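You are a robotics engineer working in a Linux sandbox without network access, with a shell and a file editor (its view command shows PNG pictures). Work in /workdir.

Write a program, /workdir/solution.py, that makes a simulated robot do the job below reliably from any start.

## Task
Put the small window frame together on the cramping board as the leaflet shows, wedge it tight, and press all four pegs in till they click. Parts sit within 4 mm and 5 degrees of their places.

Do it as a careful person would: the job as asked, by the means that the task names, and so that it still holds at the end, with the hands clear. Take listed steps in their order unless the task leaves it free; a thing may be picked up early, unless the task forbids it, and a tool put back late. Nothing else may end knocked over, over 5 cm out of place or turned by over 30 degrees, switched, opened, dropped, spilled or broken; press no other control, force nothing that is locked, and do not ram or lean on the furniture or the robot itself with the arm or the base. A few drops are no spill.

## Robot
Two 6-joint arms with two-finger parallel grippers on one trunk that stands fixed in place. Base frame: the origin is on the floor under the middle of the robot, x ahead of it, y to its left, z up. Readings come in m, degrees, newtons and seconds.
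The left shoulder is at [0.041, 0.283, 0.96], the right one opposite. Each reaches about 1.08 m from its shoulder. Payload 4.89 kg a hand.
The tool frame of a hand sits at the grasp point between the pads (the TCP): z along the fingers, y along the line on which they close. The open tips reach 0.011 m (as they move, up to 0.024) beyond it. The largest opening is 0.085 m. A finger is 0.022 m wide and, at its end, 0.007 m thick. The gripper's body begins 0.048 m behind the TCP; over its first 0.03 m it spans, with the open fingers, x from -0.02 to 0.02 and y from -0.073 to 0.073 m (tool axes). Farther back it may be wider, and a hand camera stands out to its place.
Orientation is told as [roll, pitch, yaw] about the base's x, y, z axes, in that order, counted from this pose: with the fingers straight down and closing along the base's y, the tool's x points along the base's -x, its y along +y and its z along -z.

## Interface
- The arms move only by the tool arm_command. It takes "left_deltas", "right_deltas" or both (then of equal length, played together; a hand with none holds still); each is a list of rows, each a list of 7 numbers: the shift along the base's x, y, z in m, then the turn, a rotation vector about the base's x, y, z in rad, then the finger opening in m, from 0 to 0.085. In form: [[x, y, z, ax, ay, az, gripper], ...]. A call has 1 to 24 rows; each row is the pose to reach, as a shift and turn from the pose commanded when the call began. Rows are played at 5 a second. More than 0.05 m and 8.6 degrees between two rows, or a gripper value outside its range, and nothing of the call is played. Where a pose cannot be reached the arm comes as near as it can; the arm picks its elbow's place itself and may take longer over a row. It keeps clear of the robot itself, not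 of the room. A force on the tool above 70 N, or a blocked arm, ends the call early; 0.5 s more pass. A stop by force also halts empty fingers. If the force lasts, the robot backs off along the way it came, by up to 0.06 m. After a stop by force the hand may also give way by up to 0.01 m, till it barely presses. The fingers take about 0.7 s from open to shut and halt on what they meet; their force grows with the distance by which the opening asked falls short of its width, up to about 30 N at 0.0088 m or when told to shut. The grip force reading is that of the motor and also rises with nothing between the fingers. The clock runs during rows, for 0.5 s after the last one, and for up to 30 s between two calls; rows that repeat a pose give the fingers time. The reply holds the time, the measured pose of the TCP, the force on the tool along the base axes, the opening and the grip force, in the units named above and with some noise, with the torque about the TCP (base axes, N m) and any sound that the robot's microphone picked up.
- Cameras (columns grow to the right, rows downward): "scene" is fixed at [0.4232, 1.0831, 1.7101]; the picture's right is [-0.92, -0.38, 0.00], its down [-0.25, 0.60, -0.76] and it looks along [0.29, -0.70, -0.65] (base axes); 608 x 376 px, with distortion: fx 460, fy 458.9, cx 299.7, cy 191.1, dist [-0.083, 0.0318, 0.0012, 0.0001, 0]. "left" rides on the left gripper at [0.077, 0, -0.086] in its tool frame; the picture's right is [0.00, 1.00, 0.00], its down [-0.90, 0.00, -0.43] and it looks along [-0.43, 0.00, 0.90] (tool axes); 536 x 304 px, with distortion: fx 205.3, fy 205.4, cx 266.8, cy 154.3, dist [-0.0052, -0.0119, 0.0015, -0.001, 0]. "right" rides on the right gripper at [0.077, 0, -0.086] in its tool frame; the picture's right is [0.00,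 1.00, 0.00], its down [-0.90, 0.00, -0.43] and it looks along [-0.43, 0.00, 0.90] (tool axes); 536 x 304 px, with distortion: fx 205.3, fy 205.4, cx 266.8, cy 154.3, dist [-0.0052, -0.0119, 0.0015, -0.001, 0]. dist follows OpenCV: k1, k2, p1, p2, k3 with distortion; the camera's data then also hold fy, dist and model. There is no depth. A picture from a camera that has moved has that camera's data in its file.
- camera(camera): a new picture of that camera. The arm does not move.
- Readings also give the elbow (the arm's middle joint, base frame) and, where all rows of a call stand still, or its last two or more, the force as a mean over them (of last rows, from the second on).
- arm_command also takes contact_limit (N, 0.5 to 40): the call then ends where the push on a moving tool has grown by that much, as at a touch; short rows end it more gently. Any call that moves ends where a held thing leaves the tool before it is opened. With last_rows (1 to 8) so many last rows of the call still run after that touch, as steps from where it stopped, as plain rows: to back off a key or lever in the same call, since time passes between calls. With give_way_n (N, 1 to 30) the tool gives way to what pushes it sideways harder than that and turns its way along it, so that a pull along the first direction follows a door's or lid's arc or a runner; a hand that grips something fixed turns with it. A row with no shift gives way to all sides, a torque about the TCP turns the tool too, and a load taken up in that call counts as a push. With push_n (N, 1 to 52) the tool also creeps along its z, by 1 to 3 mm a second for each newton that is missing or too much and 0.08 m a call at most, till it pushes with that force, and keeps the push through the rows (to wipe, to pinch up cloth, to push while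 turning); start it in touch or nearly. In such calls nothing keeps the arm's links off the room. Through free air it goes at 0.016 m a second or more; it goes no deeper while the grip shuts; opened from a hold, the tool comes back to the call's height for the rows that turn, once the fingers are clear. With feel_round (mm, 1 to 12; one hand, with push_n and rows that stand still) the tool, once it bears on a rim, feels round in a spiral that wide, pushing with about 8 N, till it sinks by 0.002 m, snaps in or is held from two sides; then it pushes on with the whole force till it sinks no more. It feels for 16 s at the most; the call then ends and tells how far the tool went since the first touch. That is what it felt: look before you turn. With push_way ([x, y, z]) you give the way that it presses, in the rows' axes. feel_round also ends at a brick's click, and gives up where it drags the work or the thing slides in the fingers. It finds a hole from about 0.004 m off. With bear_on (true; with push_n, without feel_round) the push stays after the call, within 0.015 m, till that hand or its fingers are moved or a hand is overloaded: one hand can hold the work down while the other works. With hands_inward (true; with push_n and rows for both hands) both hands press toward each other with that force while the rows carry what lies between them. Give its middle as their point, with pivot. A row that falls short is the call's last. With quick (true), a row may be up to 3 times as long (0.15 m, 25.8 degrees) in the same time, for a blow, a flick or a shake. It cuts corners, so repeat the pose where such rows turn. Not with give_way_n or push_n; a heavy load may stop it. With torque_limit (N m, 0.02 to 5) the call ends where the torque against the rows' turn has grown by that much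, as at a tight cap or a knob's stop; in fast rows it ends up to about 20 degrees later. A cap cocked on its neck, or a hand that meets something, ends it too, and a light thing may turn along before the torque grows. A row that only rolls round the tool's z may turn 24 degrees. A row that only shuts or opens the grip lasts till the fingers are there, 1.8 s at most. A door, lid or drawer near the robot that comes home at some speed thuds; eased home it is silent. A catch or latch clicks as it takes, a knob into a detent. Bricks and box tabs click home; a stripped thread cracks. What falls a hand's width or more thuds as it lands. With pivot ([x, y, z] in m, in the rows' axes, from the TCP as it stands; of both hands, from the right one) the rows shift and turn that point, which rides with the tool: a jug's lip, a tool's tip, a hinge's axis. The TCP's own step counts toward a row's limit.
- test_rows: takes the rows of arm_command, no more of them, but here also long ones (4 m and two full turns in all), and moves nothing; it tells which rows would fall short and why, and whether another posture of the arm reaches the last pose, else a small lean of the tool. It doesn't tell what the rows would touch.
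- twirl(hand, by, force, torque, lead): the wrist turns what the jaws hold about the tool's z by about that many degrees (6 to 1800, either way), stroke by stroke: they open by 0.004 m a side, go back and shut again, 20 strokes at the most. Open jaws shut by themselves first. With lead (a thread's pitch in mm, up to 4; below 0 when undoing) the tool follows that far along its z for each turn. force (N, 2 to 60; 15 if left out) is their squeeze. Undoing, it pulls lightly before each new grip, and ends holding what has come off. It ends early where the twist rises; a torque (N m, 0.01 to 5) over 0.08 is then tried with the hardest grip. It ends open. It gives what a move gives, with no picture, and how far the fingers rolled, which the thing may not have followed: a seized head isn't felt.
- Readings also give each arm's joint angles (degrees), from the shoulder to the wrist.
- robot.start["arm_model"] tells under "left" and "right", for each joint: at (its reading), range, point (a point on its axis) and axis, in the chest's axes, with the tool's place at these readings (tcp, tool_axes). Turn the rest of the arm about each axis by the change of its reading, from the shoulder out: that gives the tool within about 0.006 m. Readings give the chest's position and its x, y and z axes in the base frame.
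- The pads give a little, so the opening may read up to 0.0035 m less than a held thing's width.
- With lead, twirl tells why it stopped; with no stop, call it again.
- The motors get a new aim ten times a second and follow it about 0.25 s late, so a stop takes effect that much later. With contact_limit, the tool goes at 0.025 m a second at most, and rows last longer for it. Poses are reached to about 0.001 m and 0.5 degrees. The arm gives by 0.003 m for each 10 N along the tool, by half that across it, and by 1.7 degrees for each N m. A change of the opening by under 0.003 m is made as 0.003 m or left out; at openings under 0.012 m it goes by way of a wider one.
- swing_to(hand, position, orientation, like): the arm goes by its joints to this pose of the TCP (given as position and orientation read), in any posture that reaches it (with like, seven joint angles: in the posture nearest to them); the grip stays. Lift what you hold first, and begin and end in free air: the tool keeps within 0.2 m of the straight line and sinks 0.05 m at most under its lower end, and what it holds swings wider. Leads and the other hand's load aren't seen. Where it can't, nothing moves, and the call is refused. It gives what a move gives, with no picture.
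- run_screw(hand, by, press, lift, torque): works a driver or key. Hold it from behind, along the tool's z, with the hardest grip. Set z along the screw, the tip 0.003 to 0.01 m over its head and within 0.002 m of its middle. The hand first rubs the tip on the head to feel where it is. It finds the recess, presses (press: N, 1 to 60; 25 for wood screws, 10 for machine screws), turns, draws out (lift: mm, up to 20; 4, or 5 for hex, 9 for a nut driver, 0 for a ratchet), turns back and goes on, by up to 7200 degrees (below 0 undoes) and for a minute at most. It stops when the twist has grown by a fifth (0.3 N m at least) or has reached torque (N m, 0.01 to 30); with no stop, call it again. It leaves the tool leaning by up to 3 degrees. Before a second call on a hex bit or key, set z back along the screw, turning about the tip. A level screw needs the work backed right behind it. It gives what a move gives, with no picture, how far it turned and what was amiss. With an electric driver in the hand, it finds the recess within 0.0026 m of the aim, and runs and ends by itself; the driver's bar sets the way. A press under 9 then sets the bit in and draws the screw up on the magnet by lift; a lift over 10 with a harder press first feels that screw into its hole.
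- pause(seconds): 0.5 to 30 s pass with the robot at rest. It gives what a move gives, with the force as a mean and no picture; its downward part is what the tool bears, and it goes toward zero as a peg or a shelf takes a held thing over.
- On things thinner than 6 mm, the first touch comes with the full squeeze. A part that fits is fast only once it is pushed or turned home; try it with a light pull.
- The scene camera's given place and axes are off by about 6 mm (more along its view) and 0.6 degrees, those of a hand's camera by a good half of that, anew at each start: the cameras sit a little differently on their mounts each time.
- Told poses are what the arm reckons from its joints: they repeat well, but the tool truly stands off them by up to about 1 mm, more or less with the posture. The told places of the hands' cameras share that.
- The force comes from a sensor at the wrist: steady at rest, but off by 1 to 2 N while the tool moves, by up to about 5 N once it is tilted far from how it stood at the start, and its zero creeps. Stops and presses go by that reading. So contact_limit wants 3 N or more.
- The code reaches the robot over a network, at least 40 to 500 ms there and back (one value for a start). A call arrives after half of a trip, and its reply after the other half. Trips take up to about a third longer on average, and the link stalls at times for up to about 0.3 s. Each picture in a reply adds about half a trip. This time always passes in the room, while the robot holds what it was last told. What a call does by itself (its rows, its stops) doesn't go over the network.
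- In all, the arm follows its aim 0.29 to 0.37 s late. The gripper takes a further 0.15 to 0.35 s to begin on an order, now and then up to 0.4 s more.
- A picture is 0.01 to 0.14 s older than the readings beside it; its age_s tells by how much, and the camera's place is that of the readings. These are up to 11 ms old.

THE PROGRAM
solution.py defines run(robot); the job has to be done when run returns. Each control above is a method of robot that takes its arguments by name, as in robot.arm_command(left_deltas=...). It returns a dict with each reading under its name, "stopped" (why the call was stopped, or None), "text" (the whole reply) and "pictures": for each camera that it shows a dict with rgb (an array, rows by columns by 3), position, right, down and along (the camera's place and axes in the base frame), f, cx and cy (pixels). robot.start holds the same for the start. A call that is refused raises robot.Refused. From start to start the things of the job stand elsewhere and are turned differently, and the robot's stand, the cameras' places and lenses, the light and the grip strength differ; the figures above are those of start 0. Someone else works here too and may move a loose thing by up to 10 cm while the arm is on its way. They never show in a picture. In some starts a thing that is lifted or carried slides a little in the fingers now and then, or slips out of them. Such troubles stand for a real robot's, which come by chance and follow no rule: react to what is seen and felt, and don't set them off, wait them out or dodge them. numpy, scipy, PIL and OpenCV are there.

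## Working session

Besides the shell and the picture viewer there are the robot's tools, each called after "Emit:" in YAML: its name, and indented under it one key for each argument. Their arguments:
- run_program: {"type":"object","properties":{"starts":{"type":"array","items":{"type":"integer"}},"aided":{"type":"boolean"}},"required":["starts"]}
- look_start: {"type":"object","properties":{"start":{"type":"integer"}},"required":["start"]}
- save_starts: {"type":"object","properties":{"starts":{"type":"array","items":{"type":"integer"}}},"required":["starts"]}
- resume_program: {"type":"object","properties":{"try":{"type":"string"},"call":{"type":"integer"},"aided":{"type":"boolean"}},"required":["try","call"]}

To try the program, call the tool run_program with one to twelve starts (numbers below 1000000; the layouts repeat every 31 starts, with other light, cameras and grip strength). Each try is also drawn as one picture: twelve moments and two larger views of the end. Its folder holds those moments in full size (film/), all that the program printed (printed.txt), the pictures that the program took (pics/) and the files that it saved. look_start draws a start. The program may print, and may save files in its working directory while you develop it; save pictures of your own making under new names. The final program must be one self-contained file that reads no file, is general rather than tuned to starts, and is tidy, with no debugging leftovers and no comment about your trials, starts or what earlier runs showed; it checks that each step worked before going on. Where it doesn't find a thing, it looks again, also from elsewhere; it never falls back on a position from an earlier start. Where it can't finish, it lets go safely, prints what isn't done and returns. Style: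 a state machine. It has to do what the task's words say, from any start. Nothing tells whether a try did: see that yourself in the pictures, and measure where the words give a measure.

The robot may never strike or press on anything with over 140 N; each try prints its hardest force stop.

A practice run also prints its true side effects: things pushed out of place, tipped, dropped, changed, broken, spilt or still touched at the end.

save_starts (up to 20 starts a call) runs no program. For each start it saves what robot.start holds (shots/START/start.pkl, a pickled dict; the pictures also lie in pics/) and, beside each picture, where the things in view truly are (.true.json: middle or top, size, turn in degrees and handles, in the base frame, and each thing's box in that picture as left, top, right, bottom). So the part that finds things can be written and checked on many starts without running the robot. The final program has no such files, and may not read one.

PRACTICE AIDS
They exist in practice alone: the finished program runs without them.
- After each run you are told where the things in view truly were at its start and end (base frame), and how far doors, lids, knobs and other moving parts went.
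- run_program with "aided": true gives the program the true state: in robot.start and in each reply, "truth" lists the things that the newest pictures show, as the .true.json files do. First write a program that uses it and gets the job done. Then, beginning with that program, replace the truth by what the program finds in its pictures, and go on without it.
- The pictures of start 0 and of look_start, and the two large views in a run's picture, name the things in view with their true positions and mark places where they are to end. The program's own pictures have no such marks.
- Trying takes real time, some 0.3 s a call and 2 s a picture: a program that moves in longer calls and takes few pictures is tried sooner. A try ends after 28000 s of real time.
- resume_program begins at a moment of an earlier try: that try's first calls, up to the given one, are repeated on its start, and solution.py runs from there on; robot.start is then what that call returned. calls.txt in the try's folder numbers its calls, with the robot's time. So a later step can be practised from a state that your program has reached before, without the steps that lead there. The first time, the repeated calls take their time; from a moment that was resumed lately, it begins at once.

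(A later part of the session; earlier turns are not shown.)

```bash
cd /workdir; cat src/70_plan.py
```

```text
# ---------------------------------------------------------------- planning

# Where along its length each part may be taken, the best place first.
HOLDS = {STILE: (0.0, 0.02, -0.02, 0.04, -0.04, 0.06, -0.06), RAIL: (0.0, 0.015, -0.015, 0.03, -0.03),
         WEDGE: (0.012, 0.024, 0.0, 0.036, -0.012), DOG: (0.017, 0.01, 0.022, 0.0), PEG: (0.014, 0.018, 0.021, 0.0)}
OVER_ALL = 0.855                                # with the TCP this high, the fingers pass over every part
TILTS = np.arange(-60.0, 56.0, 5.0)
# Spots of the bench, in the board's frame, where a part may be put down to be taken anew.
STOPOVERS = [(x, y) for y in (0.27, -0.27, 0.36, -0.36) for x in (-0.1, 0.0)]
PAD_POINT = 0.008                               # the middle of a grip lies this far back from the fingertips


class Plan:
    """A way for one arm to take a thing at one tool pose and to leave it at another."""

    def __init__(self, cost, arm, start, end=None, opening=OPEN, width=None, goal=None):
        self.cost, self.arm, self.start, self.end = cost, arm, start, end
        self.opening, self.width, self.goal = opening, width, goal


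def cheapest(plans):
    return min(filter(None, plans), key=lambda plan: plan.cost, default=None)


def holds(thing):
    """Rows of: the point between the pads, the way they close, the thing's width and depth there, and a cost."""
    shape, rows = thing.shape, []
    length, across, deep = shape.size
    if shape in ROUND:
        turns = np.arange(0.0, 360.0, 15.0 if thing.upright else 180.0)
        ways = [frame(yaw=heading(thing.axis) + turn)[:3, 1] for turn in turns]
    else:
        ways = [sign * thing.pose[:3, 2 if thing.on_side else 1] for sign in (1.0, -1.0)]
    for rank, along in enumerate(HOLDS[shape]):
        sizes = 0.02 + 0.16 * (along + PAD) if shape is WEDGE else across, deep
        rows += [(*thing.middle + along * thing.axis, *way, *sizes[::-1 if thing.on_side else 1], 0.3 * rank) for way in ways]
    if shape in ROUND and abs(thing.axis[2]) < 0.1:
        rows += [(*thing.middle + aside * ways[0], *np.cross(way, UP), length, deep, 1.0 + 150.0 * abs(aside))
                 for aside in (0.0, 0.004, -0.004, 0.007, -0.007) for way in ways]
    return np.array(rows)


def grips(thing, floor):
    """Tool poses that take the thing, the width between the pads at each, and how poor a grip it is."""
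    rows, rounded = holds(thing), thing.shape in ROUND
    extras = [0.0] if thing.upright else [0.0, 0.004] if rounded else [0.0, 0.005, 0.01, 0.014, 0.017]
    row, tilt, extra = combinations(np.arange(len(rows)), TILTS, extras)
    point, way, (width, deep, cost) = rows[row, :3], rows[row, 3:6], rows[row, 6:].T
    to_tip = PAD_POINT * np.cos(np.radians(tilt))
    to_corner = to_tip + PAD * abs(np.sin(np.radians(tilt)))
    rise = np.maximum(0.0, floor + (0.002 if rounded else 0.005) + to_corner - point[:, 2]) + extra
    poses = np.c_[point + rise[:, None] * unit(UP - way[:, 2:] * way), wrap(heading(way) - 90.0), tilt,
                  np.degrees(np.arcsin(way[:, 2]))]
    poses[:, :3] -= tool_frames(poses)[:, :3, 2] * (tip_reach(width) - PAD_POINT)[:, None]
    if rounded:
        bite = to_corner - rise
        cost, keep = cost + 100.0 * extra, bite > 0.0025
    else:
        bite = deep / 2 - rise + to_tip
        cost, keep = cost + 3.0 * ramp(bite, 0.018, 0.005) ** 2, bite > 0.0055
    return poses[keep], width[keep], cost[keep]


def likenesses(shape, pose):
    """The poses in which a thing of that shape fills the same room as in this one."""
    if shape in ROUND:
        return [pose @ frame(roll=spin) for spin in np.arange(0.0, 360.0, 5.0)]
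    return [pose @ frame(yaw=yaw) for yaw in ((0.0, 180.0) if shape is RAIL else (0.0,))]


def fingertips(poses, opening, rise=0.0):
    """The corners of the fingers at each pose, up to that height over their ends."""
    tip = tip_reach(opening)
    pieces = [box(-PAD, PAD, -opening / 2 - thick, opening / 2 + thick, tip - max(rise, back), tip - back)
              for thick, back in ((0.0065, 0.0), (0.0125, 0.007)) if back <= rise]
    frames = tool_frames(poses)
    return np.vstack([carry(piece, CUBE) for piece in pieces]) @ frames[:, :3, :3].transpose(0, 2, 1) + frames[:, None, :3, 3]


class Planner:
    """Chooses grips, pushes, routes and viewpoints that are in reach and touch nothing else."""

    def __init__(self, scene, arms):
        self.scene, self.arms = scene, arms
        self.tried = []

    def obstacles(self, arm, thing=None):
        """All that this arm has to keep clear of while it works on the thing."""
        return np.vstack([self.scene.obstacles(thing)] + [other.boxes(other.home) for other in self.arms if other is not arm])

    def strain(self, arm, poses):
        """How awkward each pose is, or how like one that has failed; infinite if it or the air above is out of reach."""
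        posture, above = (Posture(arm.side, tool_frames(poses + [0, 0, rise, 0, 0, 0])) for rise in (0.0, 0.05))
        cost = (1.5 * ramp(above.stretch, 0.785, 0.811) + (poses[:, 4] / 35.0) ** 2 + 0.4 * ramp(poses[:, 4], 0.0, -30.0)
                + 0.5 * (posture.twist / 168.0) ** 2 + 0.4 * arm.parked)
        for pose in self.tried:
            cost += 1.0 * ((norm(poses[:, :3] - pose[:3], axis=1) < 0.006) & (abs(wrap(poses[:, 3:] - pose[3:])).max(1) < 8.0))
        return np.where(posture.in_reach & above.in_reach, cost, np.inf)

    @staticmethod
    def room(arm, poses, opening, obstacles, load=None):
        """The gap between the obstacles and the arm, with its load, at each pose."""
        frames = tool_frames(poses)
        pieces = gripper_boxes(opening) if load is None else np.vstack([gripper_boxes(opening), load])
        return clearance(np.concatenate([frames[:, None] @ pieces, Posture(arm.side, frames).boxes()], 1), obstacles)

    def crowding(self, arm, poses, openings, thing, poses_of_thing):
        """How close the hand comes to other things, and its body to the thing itself; infinite if it touches."""
        gap, obstacles = np.zeros(len(poses)), self.obstacles(arm, thing)
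        relative = inv(poses_of_thing) @ tool_frames(poses)
        for opening in np.unique(openings):
            same = openings == opening
            gap[same] = np.minimum(self.room(arm, poses[same], opening, obstacles),
                                   clearance(relative[same][:, None] @ gripper_boxes(opening)[4:], thing.shape.boxes))
        return np.where(gap > 0.0012, 3.0 * ramp(gap, 0.006, 0.001) ** 2, np.inf)

    def takes(self, arm, thing):
        """The grips that this arm can make on the thing where it lies: poses, widths, openings and costs."""
        poses, widths, costs = grips(thing, self.scene.floor(thing.middle))
        costs = costs + self.strain(arm, poses)
        index, slack = combinations(np.flatnonzero(np.isfinite(costs)), [0.008, 0.004, 0.002])
        poses, widths, openings = poses[index], widths[index], widths[index] + 2 * slack
        costs = costs[index] + 2.0 * ramp(slack, 0.008, 0.002) ** 2 + self.crowding(arm, poses, openings, thing, thing.pose)
        order = [i for i in np.argsort(costs) if np.isfinite(costs[i])]
        order = np.array(order, int)[np.sort(np.unique(index[order], return_index=True)[1])]
        return poses[order], widths[order], openings[order], costs[order]

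    def vacant(self, thing, poses, margin):
        """Those of the poses at which the thing would keep that margin from all that it doesn't rest on."""
        raised = np.array([frame(z=margin + 0.001) @ pose @ thing.shape.boxes for pose in poses])
        gaps = clearance(raised, self.scene.obstacles(thing), 2 * margin)
        return [pose for pose, gap in zip(poses, gaps) if gap > margin]

    def transfer(self, thing, goals, takes=None):
        """The best plan that takes the thing to one of the goal poses, or None."""
        best = None
        for arm in self.arms if len(goals) else ():
            starts, widths, openings, costs = takes[arm] if takes else self.takes(arm, thing)
            grip, goal = combinations(np.arange(len(starts)), np.arange(len(goals)))
            ends = tool_poses(np.array(goals)[goal] @ inv(thing.pose) @ tool_frames(starts)[grip])
            total = np.where((abs(ends[:, 4]) < 61.0) & (abs(ends[:, 5]) < 3.0), costs[grip] + self.strain(arm, ends), np.inf)
            order = np.argsort(total)[:min(np.isfinite(total).sum(), 3000)]
            for batch in np.split(order, range(100, len(order), 300)) if len(order) else ():
                if best and total[batch[0]] >= best.cost:
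                    break
                full = total[batch] + self.crowding(arm, ends[batch], widths[grip[batch]] + 0.006, thing,
                                                    np.array(goals)[goal[batch]])
                i, cost = batch[full.argmin()], full.min()
                if np.isfinite(cost):
                    best = cheapest([best, Plan(cost, arm, starts[grip[i]], ends[i], openings[grip[i]],
                                                widths[grip[i]], goals[goal[i]])])
        return best

    def free_spots(self, thing, rest):
        """The poses in which the thing, turned as in that rest, can be put on a free spot of the bench."""
        height = rest[2, 3] - Thing(thing.shape, rest).corners[:, 2].min() + BENCH_Z - BOARD_Z
        rest = frame(*-rest[:3, 3]) @ rest
        return self.vacant(thing, [self.scene.on_board(x, y, height, yaw) @ rest
                                   for x, y in STOPOVERS for yaw in np.arange(0.0, 360.0, 45.0)], 0.02)

    def set_down(self, arm):
        """The best plan that puts what the arm holds on a free spot, or None."""
        spots = np.reshape(self.free_spots(arm.held, arm.held.pose), (-1, 4, 4))
        ends = tool_poses(spots @ inv(arm.grasp))
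        costs = self.strain(arm, ends) + self.crowding(arm, ends, np.full(len(ends), arm.width + 0.008), arm.held, spots)
        return cheapest(Plan(cost, arm, arm.aim, end, goal=spot) for cost, end, spot in zip(costs, ends, spots) if cost < np.inf)

    def stopover(self, thing, goals):
        """The best plan that puts the thing down where it can be taken to one of the goals, or None."""
        takes = {arm: self.takes(arm, thing) for arm in self.arms}
        stands = thing.shape is DOG and thing.axis[2] > 0.99
        spots = self.free_spots(thing, STANDING)[::8] if stands else self.free_spots(thing, np.eye(4))
        lying, plans = thing.pose, []
        for spot in spots if any(len(poses) for poses, *_ in takes.values()) else ():
            first = self.transfer(thing, likenesses(thing.shape, spot), takes)
            if first and not any(plan.cost < first.cost + 1.0 for plan in plans):
                thing.pose = spot
                second = self.transfer(thing, goals)
                thing.pose = lying
                if second:
                    first.cost += second.cost
                    plans.append(first)
        return cheapest(plans)

    def touches(self, thing, starts, ends, opening, costs=0.0):
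        """The best of the straight strokes from starts to ends, for whichever arm, or None."""
        plans = []
        for arm in self.arms:
            cost = costs + np.maximum(self.strain(arm, starts), self.strain(arm, ends))
            gap = np.min([self.room(arm, poses, opening, self.obstacles(arm, thing))
                          for poses in (starts, (starts + ends) / 2, ends)], 0)
            gap = np.minimum(gap, clearance(tool_frames(starts)[:, None] @ gripper_boxes(opening), thing.boxes))
            cost = np.where(gap > 0.0012, cost + 3.0 * ramp(gap, 0.005, 0.001) ** 2, np.inf)
            if np.isfinite(cost.min()):
                plans.append(Plan(cost.min(), arm, starts[cost.argmin()], ends[cost.argmin()], opening))
        return cheapest(plans)

    def push(self, thing, spot, way, travel, opening=0.0):
        """A plan that pushes the thing along the level way, with the fingertips at that spot of its side."""
        turns, tilts, asides = combinations([0.0, 180.0] if opening else [0.0, 90.0, 180.0, 270.0], TILTS, [0.0, 0.003, -0.003])
        poses = np.c_[np.zeros((len(turns), 3)), heading(way) + turns, tilts, np.zeros(len(turns))]
        top, floor, aside = thing.corners[:, 2].max(), self.scene.floor(thing.middle), np.cross(UP, way)
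        ends, fingers = fingertips(poses, opening), fingertips(poses, opening, top - floor - 0.008)
        poses[:, :3] = (np.r_[spot[:2], floor + 0.006] - np.outer(ends[..., 2].min(1), UP)
                        - np.outer((fingers @ way).max(1), way) + np.outer(asides - (ends @ aside).mean(1), aside))
        return self.touches(thing, shifted(poses, -0.008 * way), shifted(poses, travel * way), opening,
                            100.0 * abs(asides) + 0.3 * (turns % 180 == 0))

    def press(self, thing, spot, travel):
        """A plan that brings the lowest edge of the shut fingers down on that spot of the thing's top."""
        yaws, tilts = combinations(np.arange(-180.0, 180.0, 15.0), TILTS)
        poses = np.c_[np.zeros((len(yaws), 3)), yaws, tilts, np.zeros(len(yaws))]
        edge = np.c_[np.sign(tilts) * (PAD - 0.001), np.zeros(len(yaws)), np.full(len(yaws), tip_reach(0.0))]
        poses[:, :3] = spot - (tool_frames(poses)[:, :3, :3] @ edge[:, :, None])[..., 0]
        return self.touches(thing, shifted(poses, 0.008 * UP), shifted(poses, travel), 0.0)

    def drag(self, thing):
        """A plan that draws the thing along under the fingertips, to where it is easier to take, or None."""
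        lying, floor, plans = thing.pose, self.scene.floor(thing.middle), []
        top = thing.middle + thing.shape.size[2] / 2 * UP
        for way in (frame(yaw=yaw)[:3, 0] for yaw in heading(thing.axis) + np.arange(0.0, 360.0, 30.0)):
            for distance in (0.015, 0.03, 0.06, 0.09):
                swept = [frame(*(share * distance * way)) @ lying for share in (0.25, 0.5, 0.75, 1.0)]
                plan = self.press(thing, top, distance * way)
                if not plan or len(self.vacant(thing, swept, 0.0003)) < len(swept) or self.scene.floor(swept[-1][:3, 3]) < floor - 0.003:
                    break
                thing.pose, plan.goal = swept[-1], swept[-1]
                hemmed = 20.0 - 200.0 * clearance(frame(z=0.03) @ thing.boxes, self.scene.obstacles(thing))
                plan.cost += 20.0 * distance + min(self.takes(arm, thing)[-1].min(initial=hemmed) for arm in self.arms)
                thing.pose = lying
                plans.append(plan)
        return cheapest(plans)

    def route(self, arm, goal):
        """The poses of a clear way to the goal."""
        start, goal = arm.aim, arm.unwound(goal)
        middle, dice = (start + goal) / 2, np.random.default_rng(0)
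        inward = middle[:3] + 0.12 * unit(np.array([0.55, 0.1 * arm.side, middle[2]]) - middle[:3])
        ways = [[], [np.r_[start[:3], goal[3:]]], [np.r_[goal[:3], start[3:]]], [np.r_[inward, start[3:]], np.r_[inward, goal[3:]]]]
        for first, last in [start, goal] + dice.normal(size=(25, 2, 6)) * [0.06, 0.1, 0.0, 15.0, 0.0, 0.0]:
            ways += [[first], [last], [first, last]]
        for via, margin in itertools.product(ways, (0.018 if arm.held else 0.012, 0.009)):
            poses = self.raised(arm, path_through([start, *via, goal], 0.015, 6.0), margin)
            if poses is not None:
                return [*poses, goal]
        raise Trouble("there is no clear way for the arm")

    def raised(self, arm, poses, margin):
        """The way raised till it clears all things by that margin, or None. A load is kept low, lest it fall far."""
        low = self.scene.obstacles(arm.held, post=False)
        tall = np.vstack([self.scene.post()] + [other.boxes(other.pose) for other in self.arms if other is not arm])
        load = arm.grasp @ arm.held.shape.boxes if arm.held else None
        opening = max(arm.opening, min(arm.width, OPEN))

        def least_rise(is_enough):
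            rise = np.zeros(len(poses))
            for step in 0.16 / 2.0 ** np.arange(7):
                rise += step * ~is_enough(poses + np.outer(rise + step - 0.0025, np.eye(6)[2]))
            return rise

        needed = poses[:, 2] + least_rise(lambda trial: self.room(arm, trial, opening, low, load) > margin)
        apart = abs(np.subtract.outer(*[np.arange(len(poses))] * 2))
        heights = (needed - 0.008 * np.maximum(apart - 1, 0)).max(1)
        if not arm.held or self.scene.missing():
            spare = least_rise(lambda trial: ~Posture(arm.side, tool_frames(trial)).in_reach) - 0.005
            heights = np.maximum(heights, np.minimum(OVER_ALL + 0.02 * bool(arm.held), poses[:, 2] + spare))
        poses = np.c_[poses[:, :2], heights, poses[:, 3:]]
        if Posture(arm.side, tool_frames(poses[2:])).in_reach.all() and self.room(arm, poses, opening, tall, load).min() > 0.0005:
            return poses

    def viewpoint(self, spot, distance, arms, yaw=None):
        """The arm and the pose from which its camera best sees the spot at about that distance."""
        yaws, tilts, farther = combinations(np.arange(-90.0, 91.0, 15.0), np.arange(-10.0, 41.0, 5.0), [0.0, 0.03, 0.06, 0.12])
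        poses = np.c_[np.zeros((len(yaws), 3)), yaws, tilts, np.zeros(len(yaws))]
        sight = LENS + (distance + farther)[:, None] * unit(np.array([-0.25, 0.0, 1.0]))
        poses[:, :3] = spot - (tool_frames(poses)[:, :3, :3] @ sight[:, :, None])[..., 0]
        plans = []
        for arm in arms:
            cost = self.strain(arm, poses) + 20.0 * farther + (0.0 if yaw is None else ((yaws - yaw) / 20.0) ** 2)
            cost[self.room(arm, poses, OPEN, self.obstacles(arm)) < 0.025] = np.inf
            if np.isfinite(cost.min()):
                plans.append(Plan(cost.min(), arm, poses[cost.argmin()]))
        return cheapest(plans)
```

```bash
cd /workdir; sed -n 1,290p src/80_job.py
```

```text
# ---------------------------------------------------------------- the leaflet's steps

class Step:
    """One part's place in the board's frame, where it is first put down, and the state that seats it."""

    def __init__(self, name, shape, place, seat, lanes=()):
        self.name, self.shape, self.place, self.seat, self.lanes = name, shape, place, seat, lanes
        self.done, self.clicked, self.tries = False, False, 0

    def misfit(self, thing, board):
        """How far the thing is from the place, along the board's axes, and by what angle."""
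        seen = inv(board.pose) @ thing.pose
        alike = seen[:3, 0] @ self.place[:3, 0]
        return seen[:3, 3] - self.place[:3, 3], np.degrees(np.arccos(min(abs(alike) if self.shape is RAIL else alike, 1.0)))

    def has_arrived(self, thing, board):
        """Whether the thing is at the place, or on the way from where it is put down."""
        offset, angle = self.misfit(thing, board)
        offsets = np.array([np.zeros(3)] + [lane[:3, 3] - self.place[:3, 3] for lane in self.lanes])
        margin = [0.018, 0.018, 0.005] if self.lanes else [0.005, 0.005, 0.02]
        is_level = self.shape in ROUND or abs(thing.pose[2, 2]) > 0.998
        return is_level and angle < 28.0 and (offset > offsets.min(0) - margin).all() and (offset < offsets.max(0) + margin).all()


def leaflet_steps():
    sides = (("left", 1), ("right", -1))
    return ([Step("far stile", STILE, frame(0.105, 0.0, 0.015, 90.0), "square_up",
                  [frame(x, -0.018, 0.015, 90.0) for x in (0.07, 0.04, 0.0)])]
            + [Step(f"{name} rail", RAIL, frame(0.03, 0.095 * side, 0.015), "slide_in", [frame(-0.025, 0.095 * side, 0.015)])
               for name, side in sides]
            + [Step("near stile", STILE, frame(-0.045, 0.0, 0.015, -90.0), "slide_in", [frame(-0.1, 0.0, 0.015, -90.0)])]
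            + [Step(f"{name} dog", DOG, frame(-0.0975, 0.085 * side, 0.01) @ STANDING, "press_in") for name, side in sides]
            + [Step(f"{name} wedge", WEDGE, frame(-0.075, 0.085 * side, 0.012, -94.57), "drive_wedge",
                    [frame(x, 0.085 * side - 0.068, 0.012, yaw) for x, yaw in ((-0.095, -108.0), (-0.098, -110.0))])
               for name, side in sides]
            + [Step(f"{row} {name} peg", PEG, frame(x, 0.095 * side, 0.029) @ STANDING, "press_in")
               for row, x in (("far", 0.1), ("near", -0.04)) for name, side in sides])


# ---------------------------------------------------------------- the job

# Where each camera looks to be calibrated: a spot of the board, the distance and the yaw, for the left arm.
CALIBRATION = [(0.0, 0.03, 0.33, 0.0), (-0.02, 0.0, 0.28, -80.0), (-0.07, 0.08, 0.2, 0.0), (-0.02, 0.13, 0.28, 80.0)]
# Spots of the bench to look at, in the board's frame.
SURVEY = {"left": [(-0.07, 0.38), (-0.07, 0.56), (0.1, 0.5), (0.22, 0.3)],
          "right": [(-0.07, -0.28), (-0.07, -0.42), (0.1, -0.38), (0.23, -0.2)]}
SEARCH = list(itertools.product((-0.1, 0.04, 0.18), np.arange(-0.45, 0.61, 0.15))) + [(0.3, y) for y in (-0.4, 0.4, 0.55)]
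WEDGE_BITE = 0.0023                             # a wedge is tight this far past its drawn place
TRIES = 14


class Job:
    """The state machine: each state does its work and returns the next one."""

    def __init__(self, robot):
        self.arms = [Arm(robot, "left"), Arm(robot, "right")]
        self.steps = leaflet_steps()
        self.scene = self.planner = self.step = self.part = self.plan = self.retreat = None
        self.troubles, self.inspected = 0, False

    def run(self):
        state = self.find_board
        while state:
            try:
                state = state()
            except Trouble as trouble:
                print(f"{self.step.name if self.step else 'survey'}: {trouble}")
                self.troubles += 1
                state = self.recover if self.troubles < 4 * TRIES and self.scene else self.finish

    # ------------------------------------------------------------ moving and looking

    def travel(self, arm, pose, opening=None, rest=1):
        for other in self.arms:
            if other is not arm and not other.parked:
                other.follow(self.planner.route(other, other.home))
        self.arm, corners = arm, self.planner.route(arm, pose)
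        if opening is not None and abs(opening - arm.opening) > 0.002:
            arm.move(corners[0], rest=0)
            arm.opening = opening
        arm.follow(corners, step=0.015 if arm.held else 0.04, rest=rest)

    def look_at(self, spot, distance, arms=None, yaw=None):
        plan = self.planner.viewpoint(spot, distance, arms or self.arms, yaw)
        if not plan:
            raise Trouble("there is no place to look from")
        self.travel(plan.arm, plan.start, OPEN, rest=2)
        return plan.arm.look()

    def measure(self, arm, thing, *mates):
        """Looks at the thing, if need be also from elsewhere; forgets it and says so if it is not to be seen."""
        scene = self.scene
        for yaw in (None, -50.0, 50.0):
            view = arm.look() if yaw is None else self.look_at(thing.middle, 0.2, yaw=yaw)
            if thing in scene.refresh(view, thing, scene.host(thing), *mates):
                return True
            if thing not in scene.things:
                return False
        scene.forget(thing)
        return False

    def confirm(self, thing):
        """Keeps a new find only if fresh views bear it out."""
        scene = self.scene
        scene.things.remove(thing)
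        if self.planner.viewpoint(thing.middle, 0.17, self.arms):
            views = [self.look_at(thing.middle, 0.17, yaw=yaw) for yaw in (-50.0, 10.0, 60.0)]
            scene.lay(thing, views)
            self.note("confirm", thing.shape.name, np.round(thing.middle, 3), round(scene.likeness(thing, views), 2))
            if scene.admit([(scene.likeness(thing, views), thing)]):
                return
        scene.phantoms.append(thing)

    def approach(self, thing, make_plan, *mates):
        """Goes to just short of the plan's start, looks at the thing, and plans anew from what it sees."""
        plan = make_plan()
        for attempt in range(3):
            if not plan:
                break
            axis = tool_frames(plan.start)[:3, 2]
            lookout = plan.arm.within_reach(plan.start, -axis * max(0.05, (plan.start[2] - OVER_ALL) / axis[2]))
            self.travel(plan.arm, plan.arm.above(lookout, OVER_ALL), OPEN, rest=2)
            if not self.measure(plan.arm, thing, *mates):
                raise Trouble(f"the {thing.shape.name} is not where it was")
            before, plan = plan, make_plan()
            if plan and plan.arm is before.arm and (attempt or norm(plan.start[:3] - before.start[:3]) < 0.02):
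                return plan
        raise Trouble(f"there is no way to get at the {thing.shape.name}")

    def come_down(self, plan):
        """Lowers the hand to the plan's start."""
        arm = plan.arm
        self.planner.tried.append(plan.start)
        self.travel(arm, arm.above(plan.start))
        arm.set_fingers(plan.opening)
        if arm.move(plan.start, step=0.005, touch=5.0):
            raise Trouble("the fingers came down on something")

    def rise(self, arm, away=np.zeros(3)):
        """Lifts the empty hand clear of the work."""
        back = shifted(arm.aim, away)
        arm.follow([back, arm.above(back)], step=0.015, rest=0)

    def withdraw(self, arm, away=np.zeros(3)):
        """Lifts the empty hand clear and looks at what it has done."""
        self.rise(arm, away)
        arm.move(arm.within_reach(arm.aim, -0.03 * arm.tool[:3, 2]), step=0.015, rest=0)
        arm.set_fingers(OPEN)
        self.measure(arm, self.part)

    def grip(self, thing, plan):
        arm = plan.arm
        self.come_down(plan)
        arm.set_fingers(plan.width - 0.01)
        if not -0.006 < arm.width - plan.width < 0.003:
            if arm.width < arm.opening + 0.003:
                self.scene.forget(thing)
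                self.scene.phantoms.append(thing)
            raise Trouble(f"the grip on the {thing.shape.name} is not right")
        if thing.shape in LONG:
            view, seen, others = arm.look(), Thing(thing.shape, thing.pose), self.scene.others(thing)
            fit(seen, [view], others, IN_THE_JAWS, reaches=(5.0, 3.0, 2.0, 1.0))
            share, shown = support(seen, [view], others)
            self.note("grip", round(arm.width * 1000, 1), round(share, 2), round(shown, 2), np.round((seen.middle - thing.middle) * 1000, 1))
            if shown > 0.12 and view.can_place(thing):
                if share < 0.5:
                    raise Trouble(f"the {thing.shape.name} has been moved")
                thing.pose = seen.pose
        arm.held, arm.grasp = thing, inv(arm.tool) @ thing.pose

    def let_go(self, arm, pose=None):
        thing, arm.held = arm.held, None
        arm.set_fingers(arm.width + 0.008)
        if pose is not None:
            thing.pose = pose

    def steady(self, arm, view):
        """Finds out from the view whether the held thing has slid in the fingers."""
        thing = arm.held
        before, others = thing.pose, self.scene.others(thing)
        axes = frame(*carry(arm.tool, [0.0, 0.0, 0.015]), arm.pose[3])
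        tried = [(support(thing, [view], others)[0] + 0.1, thing.pose)]
        for slide, turn in itertools.product((0.0, 0.004, 0.008, 0.012), (0.0, 7.0, -7.0)):
            trial = Thing(thing.shape, axes @ frame(z=-slide, pitch=turn) @ inv(axes) @ before)
            fit(trial, [view], others, IN_HAND, axes, (8.0, 4.0, 2.5, 1.5, 1.0))
            tried.append((support(trial, [view], others)[0] - 0.004 * abs(turn), trial.pose))
        share, pose = max(tried, key=lambda each: each[0])
        if share > 0.6:
            thing.pose, arm.grasp = pose, inv(arm.tool) @ pose
        self.note("steady", round(tried[0][0], 2), round(share, 2), np.round((inv(axes)[:3, :3] @ (pose - before)[:3, 3]) * 1000, 1),
                  np.round(Rotation.from_matrix(inv(axes)[:3, :3] @ pose[:3, :3] @ before[:3, :3].T @ axes[:3, :3]).as_rotvec(degrees=True), 1))

    def delivery(self, arm, goal):
        """The tool pose that puts the held thing at the goal."""
        thing, turn = arm.held, np.eye(4)
        if thing.shape in ROUND:
            turn[:3, :3] = Rotation.align_vectors([goal[:3, 0]], [thing.axis])[0].as_matrix()
        else:
            turn[:3, :3] = goal[:3, :3] @ thing.pose[:3, :3].T
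        for share in (1.0, 0.5, 0.0):
            part = nudge(np.r_[0.0, 0.0, 0.0, share * Rotation.from_matrix(turn[:3, :3]).as_rotvec(degrees=True)])
            end = tool_poses(frame(*goal[:3, 3]) @ part @ frame(*-thing.middle) @ arm.tool)
            if np.isfinite(self.planner.strain(arm, end[None])[0]):
                return end
        raise Trouble(f"the {thing.shape.name} sits askew in the fingers")

    def note(self, *words):
        pass

    # ------------------------------------------------------------ states

    def find_board(self):
        for arm in self.arms:
            arm.opening = OPEN
            arm.follow([np.r_[arm.home[0], arm.aim[1], max(arm.aim[2], arm.home[2]), arm.aim[3:]], arm.home])
        for x, y in ((0.7, 0.08), (0.7, 0.3), (0.62, 0.0), (0.8, 0.15)):
            self.arm.follow([np.r_[self.arm.aim[:2], 1.05, 0.0, 5.0, 0.0], np.array([x, y, 1.05, 0.0, 5.0, 0.0])], rest=2)
            board = board_in(self.arm.look())
            if board:
                self.scene = Scene(board)
                self.planner = Planner(self.scene, self.arms)
                return self.survey
        raise Trouble("the board is not to be seen")

    def survey(self):
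        scene, views = self.scene, []
        for arm in self.arms:
            own = [self.look_at(scene.on_board(x, y * arm.side)[:3, 3], distance, [arm], yaw * arm.side)
                   for x, y, distance, yaw in CALIBRATION]
            calibrate(arm, own, scene.board, [])
            views += own + [self.look_at(scene.on_board(x, y, BENCH_Z - BOARD_Z)[:3, 3], 0.33, [arm], 0.0)
                            for x, y in SURVEY[arm.name]]
        fit(scene.board, views, [], FIXED, reaches=(1.5, 1.0))
        scene.surveyed = scene.board.pose
        leaflet = leaflet_in(views, scene.board)
        if not leaflet:
            raise Trouble("the leaflet is not to be seen")
        scene.things = [leaflet]
        scene.complete(views)
        return self.choose

    def search(self):
        """Looks over the bench, from where a thing was last seen outwards, till nothing is missing."""
        scene, views = self.scene, []
        loss = np.r_[scene.last_loss[:2], BOARD_Z]
        spots = sorted((scene.on_board(x, y)[:3, 3] for x, y in SEARCH), key=lambda spot: norm(spot - loss))
        for spot, yaws in [(loss, (-70.0, 0.0, 70.0))] + [(spot, (None,)) for spot in spots]:
            if self.planner.viewpoint(spot, 0.21, self.arms):
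                for yaw in yaws:
                    views.append(self.look_at(spot, 0.21, yaw=yaw))
                    scene.refresh(views[-1])
                scene.recall(views)
                for thing in scene.complete(views, spot):
                    if not scene.host(thing):
                        self.confirm(thing)
                if not scene.missing():
                    return self.choose
        self.troubles += TRIES
        raise Trouble("not to be found: " + ", ".join(shape.name for shape in scene.missing()))

    def choose(self):
        """Takes up the first of the leaflet's steps that is not done."""
        if self.scene.missing():
            return self.search
        for self.step in self.steps:
            step, self.part = self.step, self.part_at(self.step)
            step.done = bool(self.part) and self.is_seated(step, self.part)
            if step.done:
                self.part.is_fast = self.steps[7].done
            else:
                if not step.tries:
                    self.planner.tried = []
                step.tries += 1
                if step.tries > TRIES:
                    return self.finish
                self.inspected = False
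                return getattr(self, step.seat) if self.part else self.bring
        return self.finish if self.inspected else self.inspect

    def part_at(self, step):
        return next((thing for thing in self.scene.all(step.shape) if step.has_arrived(thing, self.scene.board)), None)

    def is_seated(self, step, part):
        offset, angle = step.misfit(part, self.scene.board)
        leeway = 2.0 if self.steps[6].done and step.done or step.tries > 5 else 1.0
        if step.shape is PEG:
            return step.clicked
        if step.shape is RAIL and self.steps[3].done:
            return True
```

```bash
cd /workdir; sed -n 291,540p src/80_job.py
```

```text
        if step.shape is DOG:
            return offset[2] < 0.003
        if step.shape is WEDGE:
            return offset[1] > WEDGE_BITE - 0.0012 * leeway and abs(offset[0]) < 0.003
        return abs(offset[:2]).max() < 0.0016 * leeway and angle < 1.2 * leeway

    def hole(self, step):
        """The pose of a dog or peg in its hole, by where the hole was last seen."""
        place = self.scene.board.pose @ step.place
        if step.shape is PEG:
            place = min((stile.pose @ frame(x, y, 0.015) @ STANDING for stile in self.scene.all(STILE) for x, y in STILE_HOLES),
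                        key=lambda pose: norm(pose[:3, 3] - place[:3, 3]))
        return place

    def bring(self):
        """Takes a free part and puts it in its hole, or down where it is slid home from."""
        step, scene, planner = self.step, self.scene, self.planner
        taken = [self.part_at(other) for other in self.steps if other is not step]
        free = [thing for thing in scene.all(step.shape) if thing not in taken]
        free = [thing for thing in free if scene.is_in_the_way(thing)] or free

        def goals(thing):
            places = planner.vacant(thing, [scene.board.pose @ lane for lane in step.lanes], 0.002) if step.lanes \
                else [self.hole(step)]
            return [pose for place in places for pose in likenesses(step.shape, place)]

        for method in (planner.transfer, planner.stopover):
            plans = {thing: method(thing, goals(thing)) for thing in free}
            plan = cheapest(plans.values())
            if plan:
                self.part = next(thing for thing in free if plans[thing] is plan)
                self.plan = self.approach(self.part, lambda: method(self.part, goals(self.part)))
                self.note("plan", self.plan.arm.name, method.__name__, round(self.plan.cost, 1), np.round(self.plan.start, 3), np.round(self.plan.end, 3))
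                self.grip(self.part, self.plan)
                return self.insert if method == planner.transfer and not step.lanes else self.put_down
        self.part = min(free, key=lambda thing: norm(thing.middle - scene.board.middle))
        return self.drag

    def drag(self):
        """Draws a part that can't be taken where it lies to a better place."""
        plan = self.approach(self.part, lambda: self.planner.drag(self.part))
        self.note("drag", plan.arm.name, np.round(plan.start, 3), np.round(plan.end, 3))
        self.come_down(plan)
        if not plan.arm.shift(-0.016 * UP, step=0.002, touch=3.0):
            raise Trouble(f"the {self.part.shape.name} is not under the fingers")
        plan.arm.stroke(np.r_[(plan.end - plan.start)[:2], 0.0], 5.0)
        self.part.pose = plan.goal
        self.withdraw(plan.arm)
        return self.choose

    def carry_over(self, hover):
        arm = self.plan.arm
        arm.shift(0.02 * UP, step=0.01, rest=0)
        self.travel(arm, shifted(self.plan.end, hover * UP), rest=2)
        return arm

    def put_down(self):
        arm, goal = self.carry_over(0.018), self.plan.goal
        view = arm.look()
        self.scene.refresh(view)
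        self.steady(arm, view)
        end = self.delivery(arm, goal)
        arm.move(shifted(end, 0.016 * UP), step=0.01)
        arm.move(shifted(end, -0.002 * UP), step=0.002, touch=4.0)
        self.note("down", round((arm.pose[2] - end[2]) * 1000, 1))
        if arm.pose[2] > end[2] + 0.014:
            raise Trouble(f"the {self.part.shape.name} came down on something")
        self.let_go(arm, goal)
        self.withdraw(arm)
        return self.choose

    def insert(self):
        """Lowers a dog or peg into its hole, and feels to either side for the hole if it meets the rim."""
        step, part = self.step, self.part
        depth = 0.025 if part.shape is PEG else 0.02
        arm = self.carry_over(depth + 0.014)
        clicks = arm.clicks
        for attempt, aside in enumerate((0.0, 0.003, -0.003) * 2):
            if not aside:
                view = arm.look()
                self.scene.refresh(view, *self.scene.all(STILE))
                if attempt:
                    self.steady(arm, view)
            end = self.delivery(arm, self.hole(step))
            end = shifted(end, aside * np.cross(arm.tool[:3, 1], UP))
            arm.move_exactly(shifted(end, (depth + 0.014) * UP))
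            arm.move(shifted(end, 0.002 * UP), step=0.002, touch=5.0)
            self.note("insert", aside, round((arm.pose[2] - end[2]) * 1000, 1), arm.force)
            if arm.pose[2] < end[2] + depth - 0.007:
                step.clicked = arm.clicks > clicks
                self.let_go(arm, self.hole(step))
                self.withdraw(arm)
                return self.choose
            arm.move(shifted(end, (depth + 0.014) * UP), step=0.005, rest=2)
        raise Trouble(f"the {part.shape.name} did not go into its hole")

    def square_up(self):
        """Pushes the far stile against the fence, or along it against the end stop."""
        stile, board = self.part, self.scene.board
        if carry(inv(board.pose), stile.corners)[:, 1].max() > 0.1515 and self.planner.vacant(stile, [stile.pose], 0.0005):
            return self.bring

        def plan():
            offset, angle = self.step.misfit(stile, board)
            if abs(offset[0]) > 0.0015 or angle > 1.0 or offset[1] > 0.0:
                return self.planner.push(stile, carry(stile.pose, [0.0, 0.02, 0.0]), board.pose[:3, 0], 0.003 - offset[0], 0.06)
            return self.planner.push(stile, carry(stile.pose, [-0.15, 0.0, 0.0]), board.pose[:3, 1], 0.003 - offset[1])

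        push = self.approach(stile, plan)
        self.come_down(push)
        way = unit(push.end[:3] - push.start[:3])
        self.drive(push.arm, shifted(push.end, 0.006 * way), 8.0)
        offset, _ = self.step.misfit(stile, board)
        short = max(0.0, (push.end[:3] - push.arm.pose[:3]) @ way - 0.003)
        stile.pose = frame(*-short * way) @ board.pose @ frame(y=offset[1] * (push.opening > 0)) @ self.step.place
        self.withdraw(push.arm, -0.008 * way)
        return self.choose

    def drive(self, arm, end, force):
        """Moves straight on to the end, slowly over the last stretch, till that force builds up."""
        way, distance = unit(end[:3] - arm.aim[:3]), norm(end[:3] - arm.aim[:3])
        stopped = distance > 0.02 and arm.move(shifted(end, -0.016 * way), step=0.005, rest=0, touch=force)
        stopped = stopped or arm.move(end, step=0.002, touch=force)
        self.note("drive", stopped, np.round((arm.pose - end)[:3] * 1000, 1), arm.force)
        return stopped

    def mated(self):
        """The pose in which the part sits in the joints of the parts before it, as they were last seen."""
        far, *rails = (self.part_at(step) for step in self.steps[:3])
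        if self.part.shape is RAIL:
            pose = far.pose @ inv(self.steps[0].place) @ self.step.place
            return pose if pose[:3, 0] @ self.part.axis > 0 else pose @ frame(yaw=180.0)
        along = unit(sum(rail.axis * np.sign(rail.axis[0]) for rail in rails))
        return frame(*(rails[0].middle + rails[1].middle) / 2 - 0.075 * along, heading(rails[0].middle - rails[1].middle) - 180.0)

    def slide_in(self):
        """Slides a rail into the far stile, or the near stile on to both rails."""
        part = self.part
        plan = self.approach(part, lambda: self.planner.transfer(part, [self.mated()]), *self.scene.all(RAIL))
        goal, way = self.mated(), self.scene.board.pose[:3, 0]
        self.grip(part, plan)
        arm, left = plan.arm, (goal[:3, 3] - part.middle) @ way
        end = tool_poses(goal @ inv(arm.grasp))
        if left > 0.026:
            arm.move(shifted(end, -max(left - 0.01, 0.036) * way), step=0.004, touch=10.0)
        self.drive(arm, shifted(end, 0.006 * way), 15.0)
        short = max(0.0, (end[:3] - arm.pose[:3]) @ way)
        self.let_go(arm, frame(*-short * way) @ goal)
        self.withdraw(arm)
        return self.choose

    def drive_wedge(self):
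        """Pushes the wedge in between its dog and the near stile, and watches it till it is tight."""
        wedge, board = self.part, self.scene.board
        tight = board.pose @ frame(y=WEDGE_BITE) @ self.step.place

        def plan():
            butt, home = (carry(pose, [0.05, 0.0, 0.0]) for pose in (wedge.pose, tight))
            return self.planner.push(wedge, butt, unit(home - butt) if norm(home - butt) > 0.02 else board.pose[:3, 1], norm(home - butt))

        push = self.approach(wedge, plan)
        arm, way = push.arm, unit(push.end[:3] - push.start[:3])
        self.note("push", arm.name, np.round(push.start, 3), np.round(push.end, 3))
        self.come_down(push)
        self.drive(arm, shifted(push.end, -0.005 * way), 10.0)
        wedge.pose = frame(*arm.pose[:3] - push.end[:3]) @ tight
        for _ in range(5):
            seen = self.scene.refresh(arm.look(), wedge)
            left = WEDGE_BITE - self.step.misfit(wedge, board)[0][1]
            self.note("wedge left", wedge in seen, wedge.note, round(left * 1000, 1))
            onward = max(0.8 * left, 0.0006) * board.pose[:3, 1]
            if wedge not in seen or left < 0.0004 or arm.shift(onward, step=0.001, rest=2, touch=10.0):
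                break
            wedge.pose = frame(*onward) @ wedge.pose
        self.withdraw(arm, -0.008 * way)
        return self.choose

    def press_in(self):
        """Presses a peg down till it clicks, or a dog till it sits on its shoulder."""
        part = self.part
        reach = part.shape.corners[0][:, 0].max()
        press = self.approach(part, lambda: self.planner.press(part, part.middle + reach * part.axis, -0.002 * UP))
        arm, clicks = press.arm, press.arm.clicks
        self.come_down(press)
        unloaded = arm.force[2]
        arm.shift(-0.03 * UP, step=0.002, touch=4.0)
        floor = self.hole(self.step)[2, 3] - part.middle[2] + press.end[2] - 0.006
        while arm.clicks == clicks and arm.force[2] - unloaded < (48.0 if part.shape is PEG else 10.0) and arm.pose[2] > floor:
            arm.shift(-0.004 * UP, step=0.002, rest=2)
        self.note("press", arm.clicks - clicks, np.round(press.start[3:]), arm.force, round((arm.pose[2] - floor - 0.006) * 1000, 1))
        is_home = part.shape is PEG and self.step.tries > 3 and arm.pose[2] < floor + 0.0075
        part.pose, self.step.clicked = self.hole(self.step), arm.clicks > clicks or is_home
        part.is_fast = self.step.clicked
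        self.withdraw(arm)
        return self.choose

    def inspect(self):
        """Measures all the parts once more."""
        for y in (0.08, -0.08):
            self.scene.refresh(self.look_at(self.scene.on_board(-0.02, y, 0.03)[:3, 3], 0.2, yaw=0.0), *self.scene.things)
        self.inspected = True
        return self.choose

    def recover(self):
        """Gets the hand empty and clear, and looks at the part that gave trouble."""
        arm = self.arm
        if arm.held and arm.width > arm.opening + 0.003:
            self.plan = None if self.plan.start is self.retreat else self.planner.set_down(arm)
            if self.plan:
                self.retreat = self.plan.start
                return self.put_down
        self.empty(arm)
        if not self.scene.things:
            return self.survey
        if self.part in self.scene.things and self.planner.viewpoint(self.part.middle, 0.2, self.arms):
            self.look_at(self.part.middle, 0.2)
            self.measure(self.arm, self.part)
        return self.choose

    def empty(self, arm):
        """Lowers what the hand still holds, opens the fingers and lifts them clear."""
        thing, arm.held = arm.held, None
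        if arm.width > arm.opening + 0.003:
            if thing:
                arm.shift(-0.1 * UP, step=0.004, touch=4.0)
            arm.set_fingers(arm.width + 0.008)
        if thing in self.scene.things:
            self.scene.forget(thing)
        self.rise(arm)

    def finish(self):
        for arm in self.arms:
            try:
                if self.planner and not arm.parked:
                    self.empty(arm)
                    arm.follow(self.planner.route(arm, arm.home))
            except Trouble as trouble:
                print(f"the {arm.name} arm stays where it is: {trouble}")
        undone = [step.name for step in self.steps if not step.done]
        print("Not done: " + ", ".join(undone) if undone else "The frame is together, wedged and pegged.")


def run(robot):
    Job(robot).run()
```

```bash
cd /workdir; cat dev/t_peg.py dev/x_drop.py dev/x_log.py dev/ds.py; ls runs
```

```text
from t_drop import *
for run in sys.argv[1:]:
    for log,k,line in cases(run):
        vs,sc,spot,lost=scene_for(log,k)
        if 'DROP peg' not in line and 'DROP' in line: continue
        if PEG not in sc.missing(): continue
        t=time.time(); c=sorted(sc.stray_pegs(vs,np.clip(spot[:2]+[[-.22],[.22]],*(REACH+sc.board.middle[:2]))),key=lambda e:-e[0])
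        print(run[-11:],k,f'{time.time()-t:.0f}s','true',[(t['centre'],t['yaw'],t['tilt']) for t in lost if 'peg'==t['name'][-3:]],'\n     ',[(round(float(s),2),np.round(t.middle,3).tolist(),round(heading(t.axis)),round(np.degrees(np.arccos(t.axis[2])))) for s,t in c[:5]],flush=True)
_DROP=dict(p={'stile':.3,'rail':.3,'wedge':.4,'dog':.5,'peg':.4},left=None,n=0)
_carry=Job.carry_over
def _c(self,hover):
    if 'rng' not in _DROP: _DROP['rng']=np.random.default_rng(int(abs(self.arms[0].robot.start['pictures']['left']['rgb'].astype(int).sum())))
    rng=_DROP['rng']; arm=self.plan.arm
    if rng.random()<_DROP['p'][arm.held.shape.name] and self.step.tries<4:
        _DROP['left']=rng.uniform(0.05,0.95)*(norm((self.plan.end-arm.aim)[:2])+.06)
    try: return _carry(self,hover)
    finally: _DROP['left']=None
Job.carry_over=_c
_cmd=Arm.command
def _command(self,rows,**o):
    if _DROP['left'] is not None and self.held:
        rows=np.array(rows); gone=np.cumsum(norm(np.diff(np.vstack([np.zeros(6),rows])[:,:3],axis=0),axis=1))
        if gone[-1]<_DROP['left']: _DROP['left']-=gone[-1]
        else:
            k=int(np.searchsorted(gone,_DROP['left'])); _DROP['left']=None
            rows=rows[:k+3]
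            rep=self.robot.arm_command(**{self.name+'_deltas':[[*map(float,r),self.opening if i<k else min(OPEN,self.width+.008)] for i,r in enumerate(rows)]})
            self.read(rep); self.aim=self.pose; self.opening=min(OPEN,self.width); at=self.held.middle.copy(); low=self.held.corners[:,2].min()
            self.robot.pause(seconds=3.0)
            tr=self.robot.camera(camera='scene').get('truth') or []
            known=[t for t in _JOB[0].scene.things if t is not self.held]
            new=[(t['name'],t['centre'],t['yaw'],t['tilt']) for t in tr if self.held.shape.name in t['name'] and not any(norm(o.middle-t['centre'])<.006 for o in known)]
            b=inv(_JOB[0].scene.board.pose)
            _say('  DROP',self.held.shape.name,np.round(carry(b,at),3),'bottom',round(low,3),'->',[(np.round(carry(b,c),3).tolist(),y,t) for _,c,y,t in new])
            raise Trouble('the part slipped from the fingers')
    return _cmd(self,rows,**o)
Arm.command=_command
import pickle as _pk, time as _tm, traceback as _tb
_LOG=[]; _TXT=[]; _JOB=[]
class _Spy:
    def __init__(s,r): s.r=r; s.start=r.start; s.time=r.start['time']; s.truth=r.start.get('truth'); s.n=0
    def __getattr__(s,k):
        f=getattr(s.r,k)
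        def g(**kw):
            rep=f(**kw); s.n+=1; s.time=rep.get('time',s.time); s.last=rep
            if k=='camera': s.truth=rep.get('truth')
            else:
                h=[l for l in rep['text'].splitlines() if l.startswith('heard')]
                if h or (rep['stopped'] and 'as much as was asked' not in rep['stopped']): _say('  !',h,(rep['stopped'] or '')[:90])
            return rep
        return g
def _say(*w):
    r=_JOB[0].arms[0].robot
    _TXT.append(f"[{r.n} {r.time:.0f}s] "+' '.join(str(x.tolist()) if isinstance(x,np.ndarray) else str(x) for x in w))
_look=Arm.look
def _logged(self):
    v=_look(self); sc=_JOB[0].scene
    _LOG.append(dict(hand=self.name,picture={k:x for k,x in v.picture.items() if k!='rgb'},tool=v.tool,opening=v.opening,truth=self.robot.truth,time=self.robot.time,mount=self.mount,grey=self.grey,n=self.robot.n,
       things=sc and [(t.shape.name,t.pose,t is self.held) for t in sc.others()],surveyed=sc and sc.surveyed))
    return v
Arm.look=_logged
_refresh=Scene.refresh
def _lr(self,view,*a):
    before=list(self.things); seen=_refresh(self,view,*a)
    _LOG[-1]['after']=[(t.shape.name,t.pose,t is view.hand.held) for t in self.others()]
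    for t in before:
        if t not in self.things: _say('  lost',t.shape.name,np.round(t.middle,3),getattr(t,'note',None),'pic',len(_LOG)-1)
    for t in self.things:
        if t not in before: _say('  found',t.shape.name,np.round(t.middle,3),np.round(t.axis,2),getattr(t,'note',None),'pic',len(_LOG)-1)
    return seen
Scene.refresh=_lr
_complete=Scene.complete
def _lc(self,views,*a):
    before=list(self.things); res=_complete(self,views,*a)
    for t in self.things:
        if t not in before: _say('  found',t.shape.name,np.round(t.middle,3),np.round(t.axis,2),getattr(t,'note',None),'pic',len(_LOG)-1)
    return res
Scene.complete=_lc
_recall=Scene.recall
def _lrc(self,views):
    L=list(self.lost); _recall(self,views)
    for t in L: _say('  recall',t.shape.name,np.round(t.middle,3),t.note,t in self.things)
Scene.recall=_lrc
Job.note=lambda self,*w:_say('  ',*w)
def _wrap(name):
    f=getattr(Job,name)
    def g(self):
        if name!='choose':
            m=self.step and self.part and self.step.misfit(self.part,self.scene.board)
            _say(name,self.step and self.step.name,*((np.round(m[0]*1000,1),round(m[1],1)) if m and name not in('put_down','insert','search','recover') else ()),'pic',len(_LOG))
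        try: return f(self)
        except Trouble as e: _say('  TROUBLE',e); raise
    g.__name__=name; setattr(Job,name,g)
for _n in 'find_board survey search choose bring put_down insert square_up slide_in drive_wedge press_in recover finish drag inspect'.split():
    if hasattr(Job,_n): _wrap(_n)
_print=print
def print(*a):
    if str(a[0]).startswith(('Not done','The frame','Trace')): _print(*a)
def run(robot):
    j=Job(_Spy(robot)); _JOB.append(j)
    try: j.run()
    except Exception: print(_tb.format_exc()); _say(_tb.format_exc())
    if j.scene: _say('end',[(s.name,np.round(s.misfit(j.part_at(s),j.scene.board)[0]*1000,1).tolist()) for s in j.steps if j.part_at(s)],'cpu',round(_tm.process_time()))
    _pk.dump(_LOG,open('log.pkl','wb')); open('trace.txt','w').write('\n'.join(_TXT)+'\n')
import pickle,glob,os,sys,time
sys.path.insert(0,'/workdir/dev')
from layouts import *
class H:
    def __init__(s,name): s.name=name; s.mount=np.eye(4); s.calibrated=False; s.grey=np.zeros(3); s.held=None; s.side=1 if name=='left' else -1
def load(run):
    log=pickle.load(open(f'{run}/log.pkl','rb'))
    pngs=[p for p in sorted(glob.glob(f'{run}/pics/*.png'),key=lambda p:int(os.path.basename(p).split('_')[0])) if not os.path.basename(p).startswith('000_') and 'scene' not in os.path.basename(p)]
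    assert len(pngs)==len(log),(len(pngs),len(log))
    for e,p in zip(log,pngs):
        e['picture']['rgb']=cv2.imread(p)[:,:,::-1].copy(); e['png']=p
    return log
def views(log):
    hands={n:H(n) for n in('left','right')}
    return hands,[View(hands[e['hand']],e['picture'],e['tool'],e['opening']) for e in log]
def start_of(run): return int(run.rsplit('start',1)[1])
def draw(view,things,scale=2,others=None):
    im=cv2.resize(np.ascontiguousarray(view.picture['rgb'][:,:,::-1]),None,fx=scale,fy=scale,interpolation=cv2.INTER_CUBIC)
    for t in things:
        idx=view.visible_edges(t,[o for o in (others or things) if o is not t])
        if len(idx):
            for p in view.project(carry(t.pose,t.shape.points[idx])):
                x,y=(p+0.5)*scale-0.5
                cv2.circle(im,(int(round(x)),int(round(y))),0,(0,0,255),-1)
    return im
RUNS=sorted(glob.glob('/workdir/runs/011_*')+glob.glob('/workdir/runs/012_*'))
def prepared(run):
    log=load(run); hands,vs=views(log); n0=len(vs)-14
    b=[b for b in map(board_in,vs[:n0]) if b][0]
    for h,own in(('left',vs[n0:n0+4]),('right',vs[n0+7:n0+11])):
        calibrate(hands[h],own,b,[])
    for v in vs: v.settle()
    sc=Scene(b)
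    tr=[]
    for e in log:
        for t in e['truth']:
            if not any(o['name']==t['name'] and np.allclose(o['centre'],t['centre'],atol=.003) for o in tr): tr.append(t)
    return sc,vs[n0:],tr,log[n0:]
NAME={v:k for k,v in SH.items()}
def errs(th,tr):
    c=[t for t in tr if t['name']==NAME.get(th.shape)]
    if not c: return None
    t=min(c,key=lambda t:norm(np.array(t['centre'])-th.middle))
    d=(th.middle-t['centre'])*1000
    dy=wrap(heading(th.pose[:3,0])-t['yaw']) if th.shape not in(DOG,PEG) else 0
    if th.shape is RAIL: dy=(dy+90)%180-90
    return np.r_[d,dy]
BYNAME={s.name:s for s in (LEAFLET,STILE,RAIL,BLOCK,WEDGE,DOG,PEG,BOARD)}
def crop(v,th,others=(),r=40,scale=4,overlay=True):
    im=draw(v,[th] if overlay else [],scale,list(others) or None); c=v.project(th.middle[None])[0]*scale
    im=cv2.copyMakeBorder(im,*[r*scale]*4,0); x,y=int(c[0])+r*scale,int(c[1])+r*scale
    if not(r*scale<=x<im.shape[1]-r*scale and r*scale<=y<im.shape[0]-r*scale): return None
    return im[y-r*scale:y+r*scale,x-r*scale:x+r*scale]
def sheet(ims,cols,out='/tmp/m.png'):
    ims=[i for i in ims if i is not None]
    while len(ims)%cols: ims.append(ims[0]*0)
    cv2.imwrite(out,np.vstack([np.hstack(ims[i:i+cols]) for i in range(0,len(ims),cols)]))
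def grey_of(log,hand):
    e0=log[0].setdefault('_g',{})
    if hand not in e0:
        k=next(i for i,e in enumerate(log) if e['things'] and len(e['things'])>3); b=Thing(BOARD,log[k]['things'][0][1]); cs=[]
        for e in [e for e in log[1:k] if e['hand']==hand][:4]:
            h=H(hand); v=View(h,e['picture'],e['tool'],e['opening']); cs.append(v.colour_of(carry(b.pose,level(np.transpose(combinations(*[np.linspace(-.1,.1,12)]*2)),0.))))
        e0[hand]=np.median([c for c in cs if c is not None],0)
    return e0[hand]
def at(log,i,after=False):
    """view and scene of log entry i"""
    e=log[i]; h=H(e['hand']); h.mount=e['mount']; h.grey=e['grey'] if np.ndim(e['grey']) else grey_of(log,e['hand']); h.calibrated=True
    v=View(h,e['picture'],e['tool'],e['opening'])
    L=e.get('after') if after and e.get('after') else e['things']
    ts=[Thing(BYNAME[n],p) for n,p,_ in L]; sc=Scene(ts[0]); sc.things=ts[1:]; sc.surveyed=e['surveyed']
    h.held=next((t for t,(_,_,hd) in zip(ts,L) if hd),None)
    return v,sc
def truths(e,name): return [(t['centre'],t['yaw'],t['tilt']) for t in e['truth'] or [] if name in t['name']]
def zoom(v,things,centre,r=60,scale=3,others=None):
    im=draw(v,things,scale,others); im=cv2.copyMakeBorder(im,*[r*scale]*4,0); x,y=(np.array(centre)*scale).astype(int)+r*scale
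    return im[y-r*scale:y+r*scale,x-r*scale:x+r*scale]
002_start1
004_start0
005_start0
006_start0
007_start0
008_start0
009_start0
010_start13
010_start2
010_start4
010_start7
011_start13
011_start2
012_start1
012_start16
012_start17
012_start18
012_start23
012_start24
012_start27
012_start29
012_start4
012_start7
013_start1
013_start17
014_start0
014_start1
014_start17
015_start0
015_start3
015_start5
015_start6
015_start8
015_start9
016_start13
016_start16
016_start2
016_start3
016_start5
016_start6
016_start7
016_start9
017_start0
017_start1
017_start10
017_start11
017_start12
017_start14
017_start15
017_start16
017_start4
017_start8
018_start0
018_start10
018_start11
018_start12
018_start14
018_start15
018_start16
018_start17
018_start4
018_start8
019_start8
020_start49
020_start50
020_start51
020_start52
020_start53
020_start54
020_start55
020_start56
020_start57
020_start58
020_start59
020_start60
```

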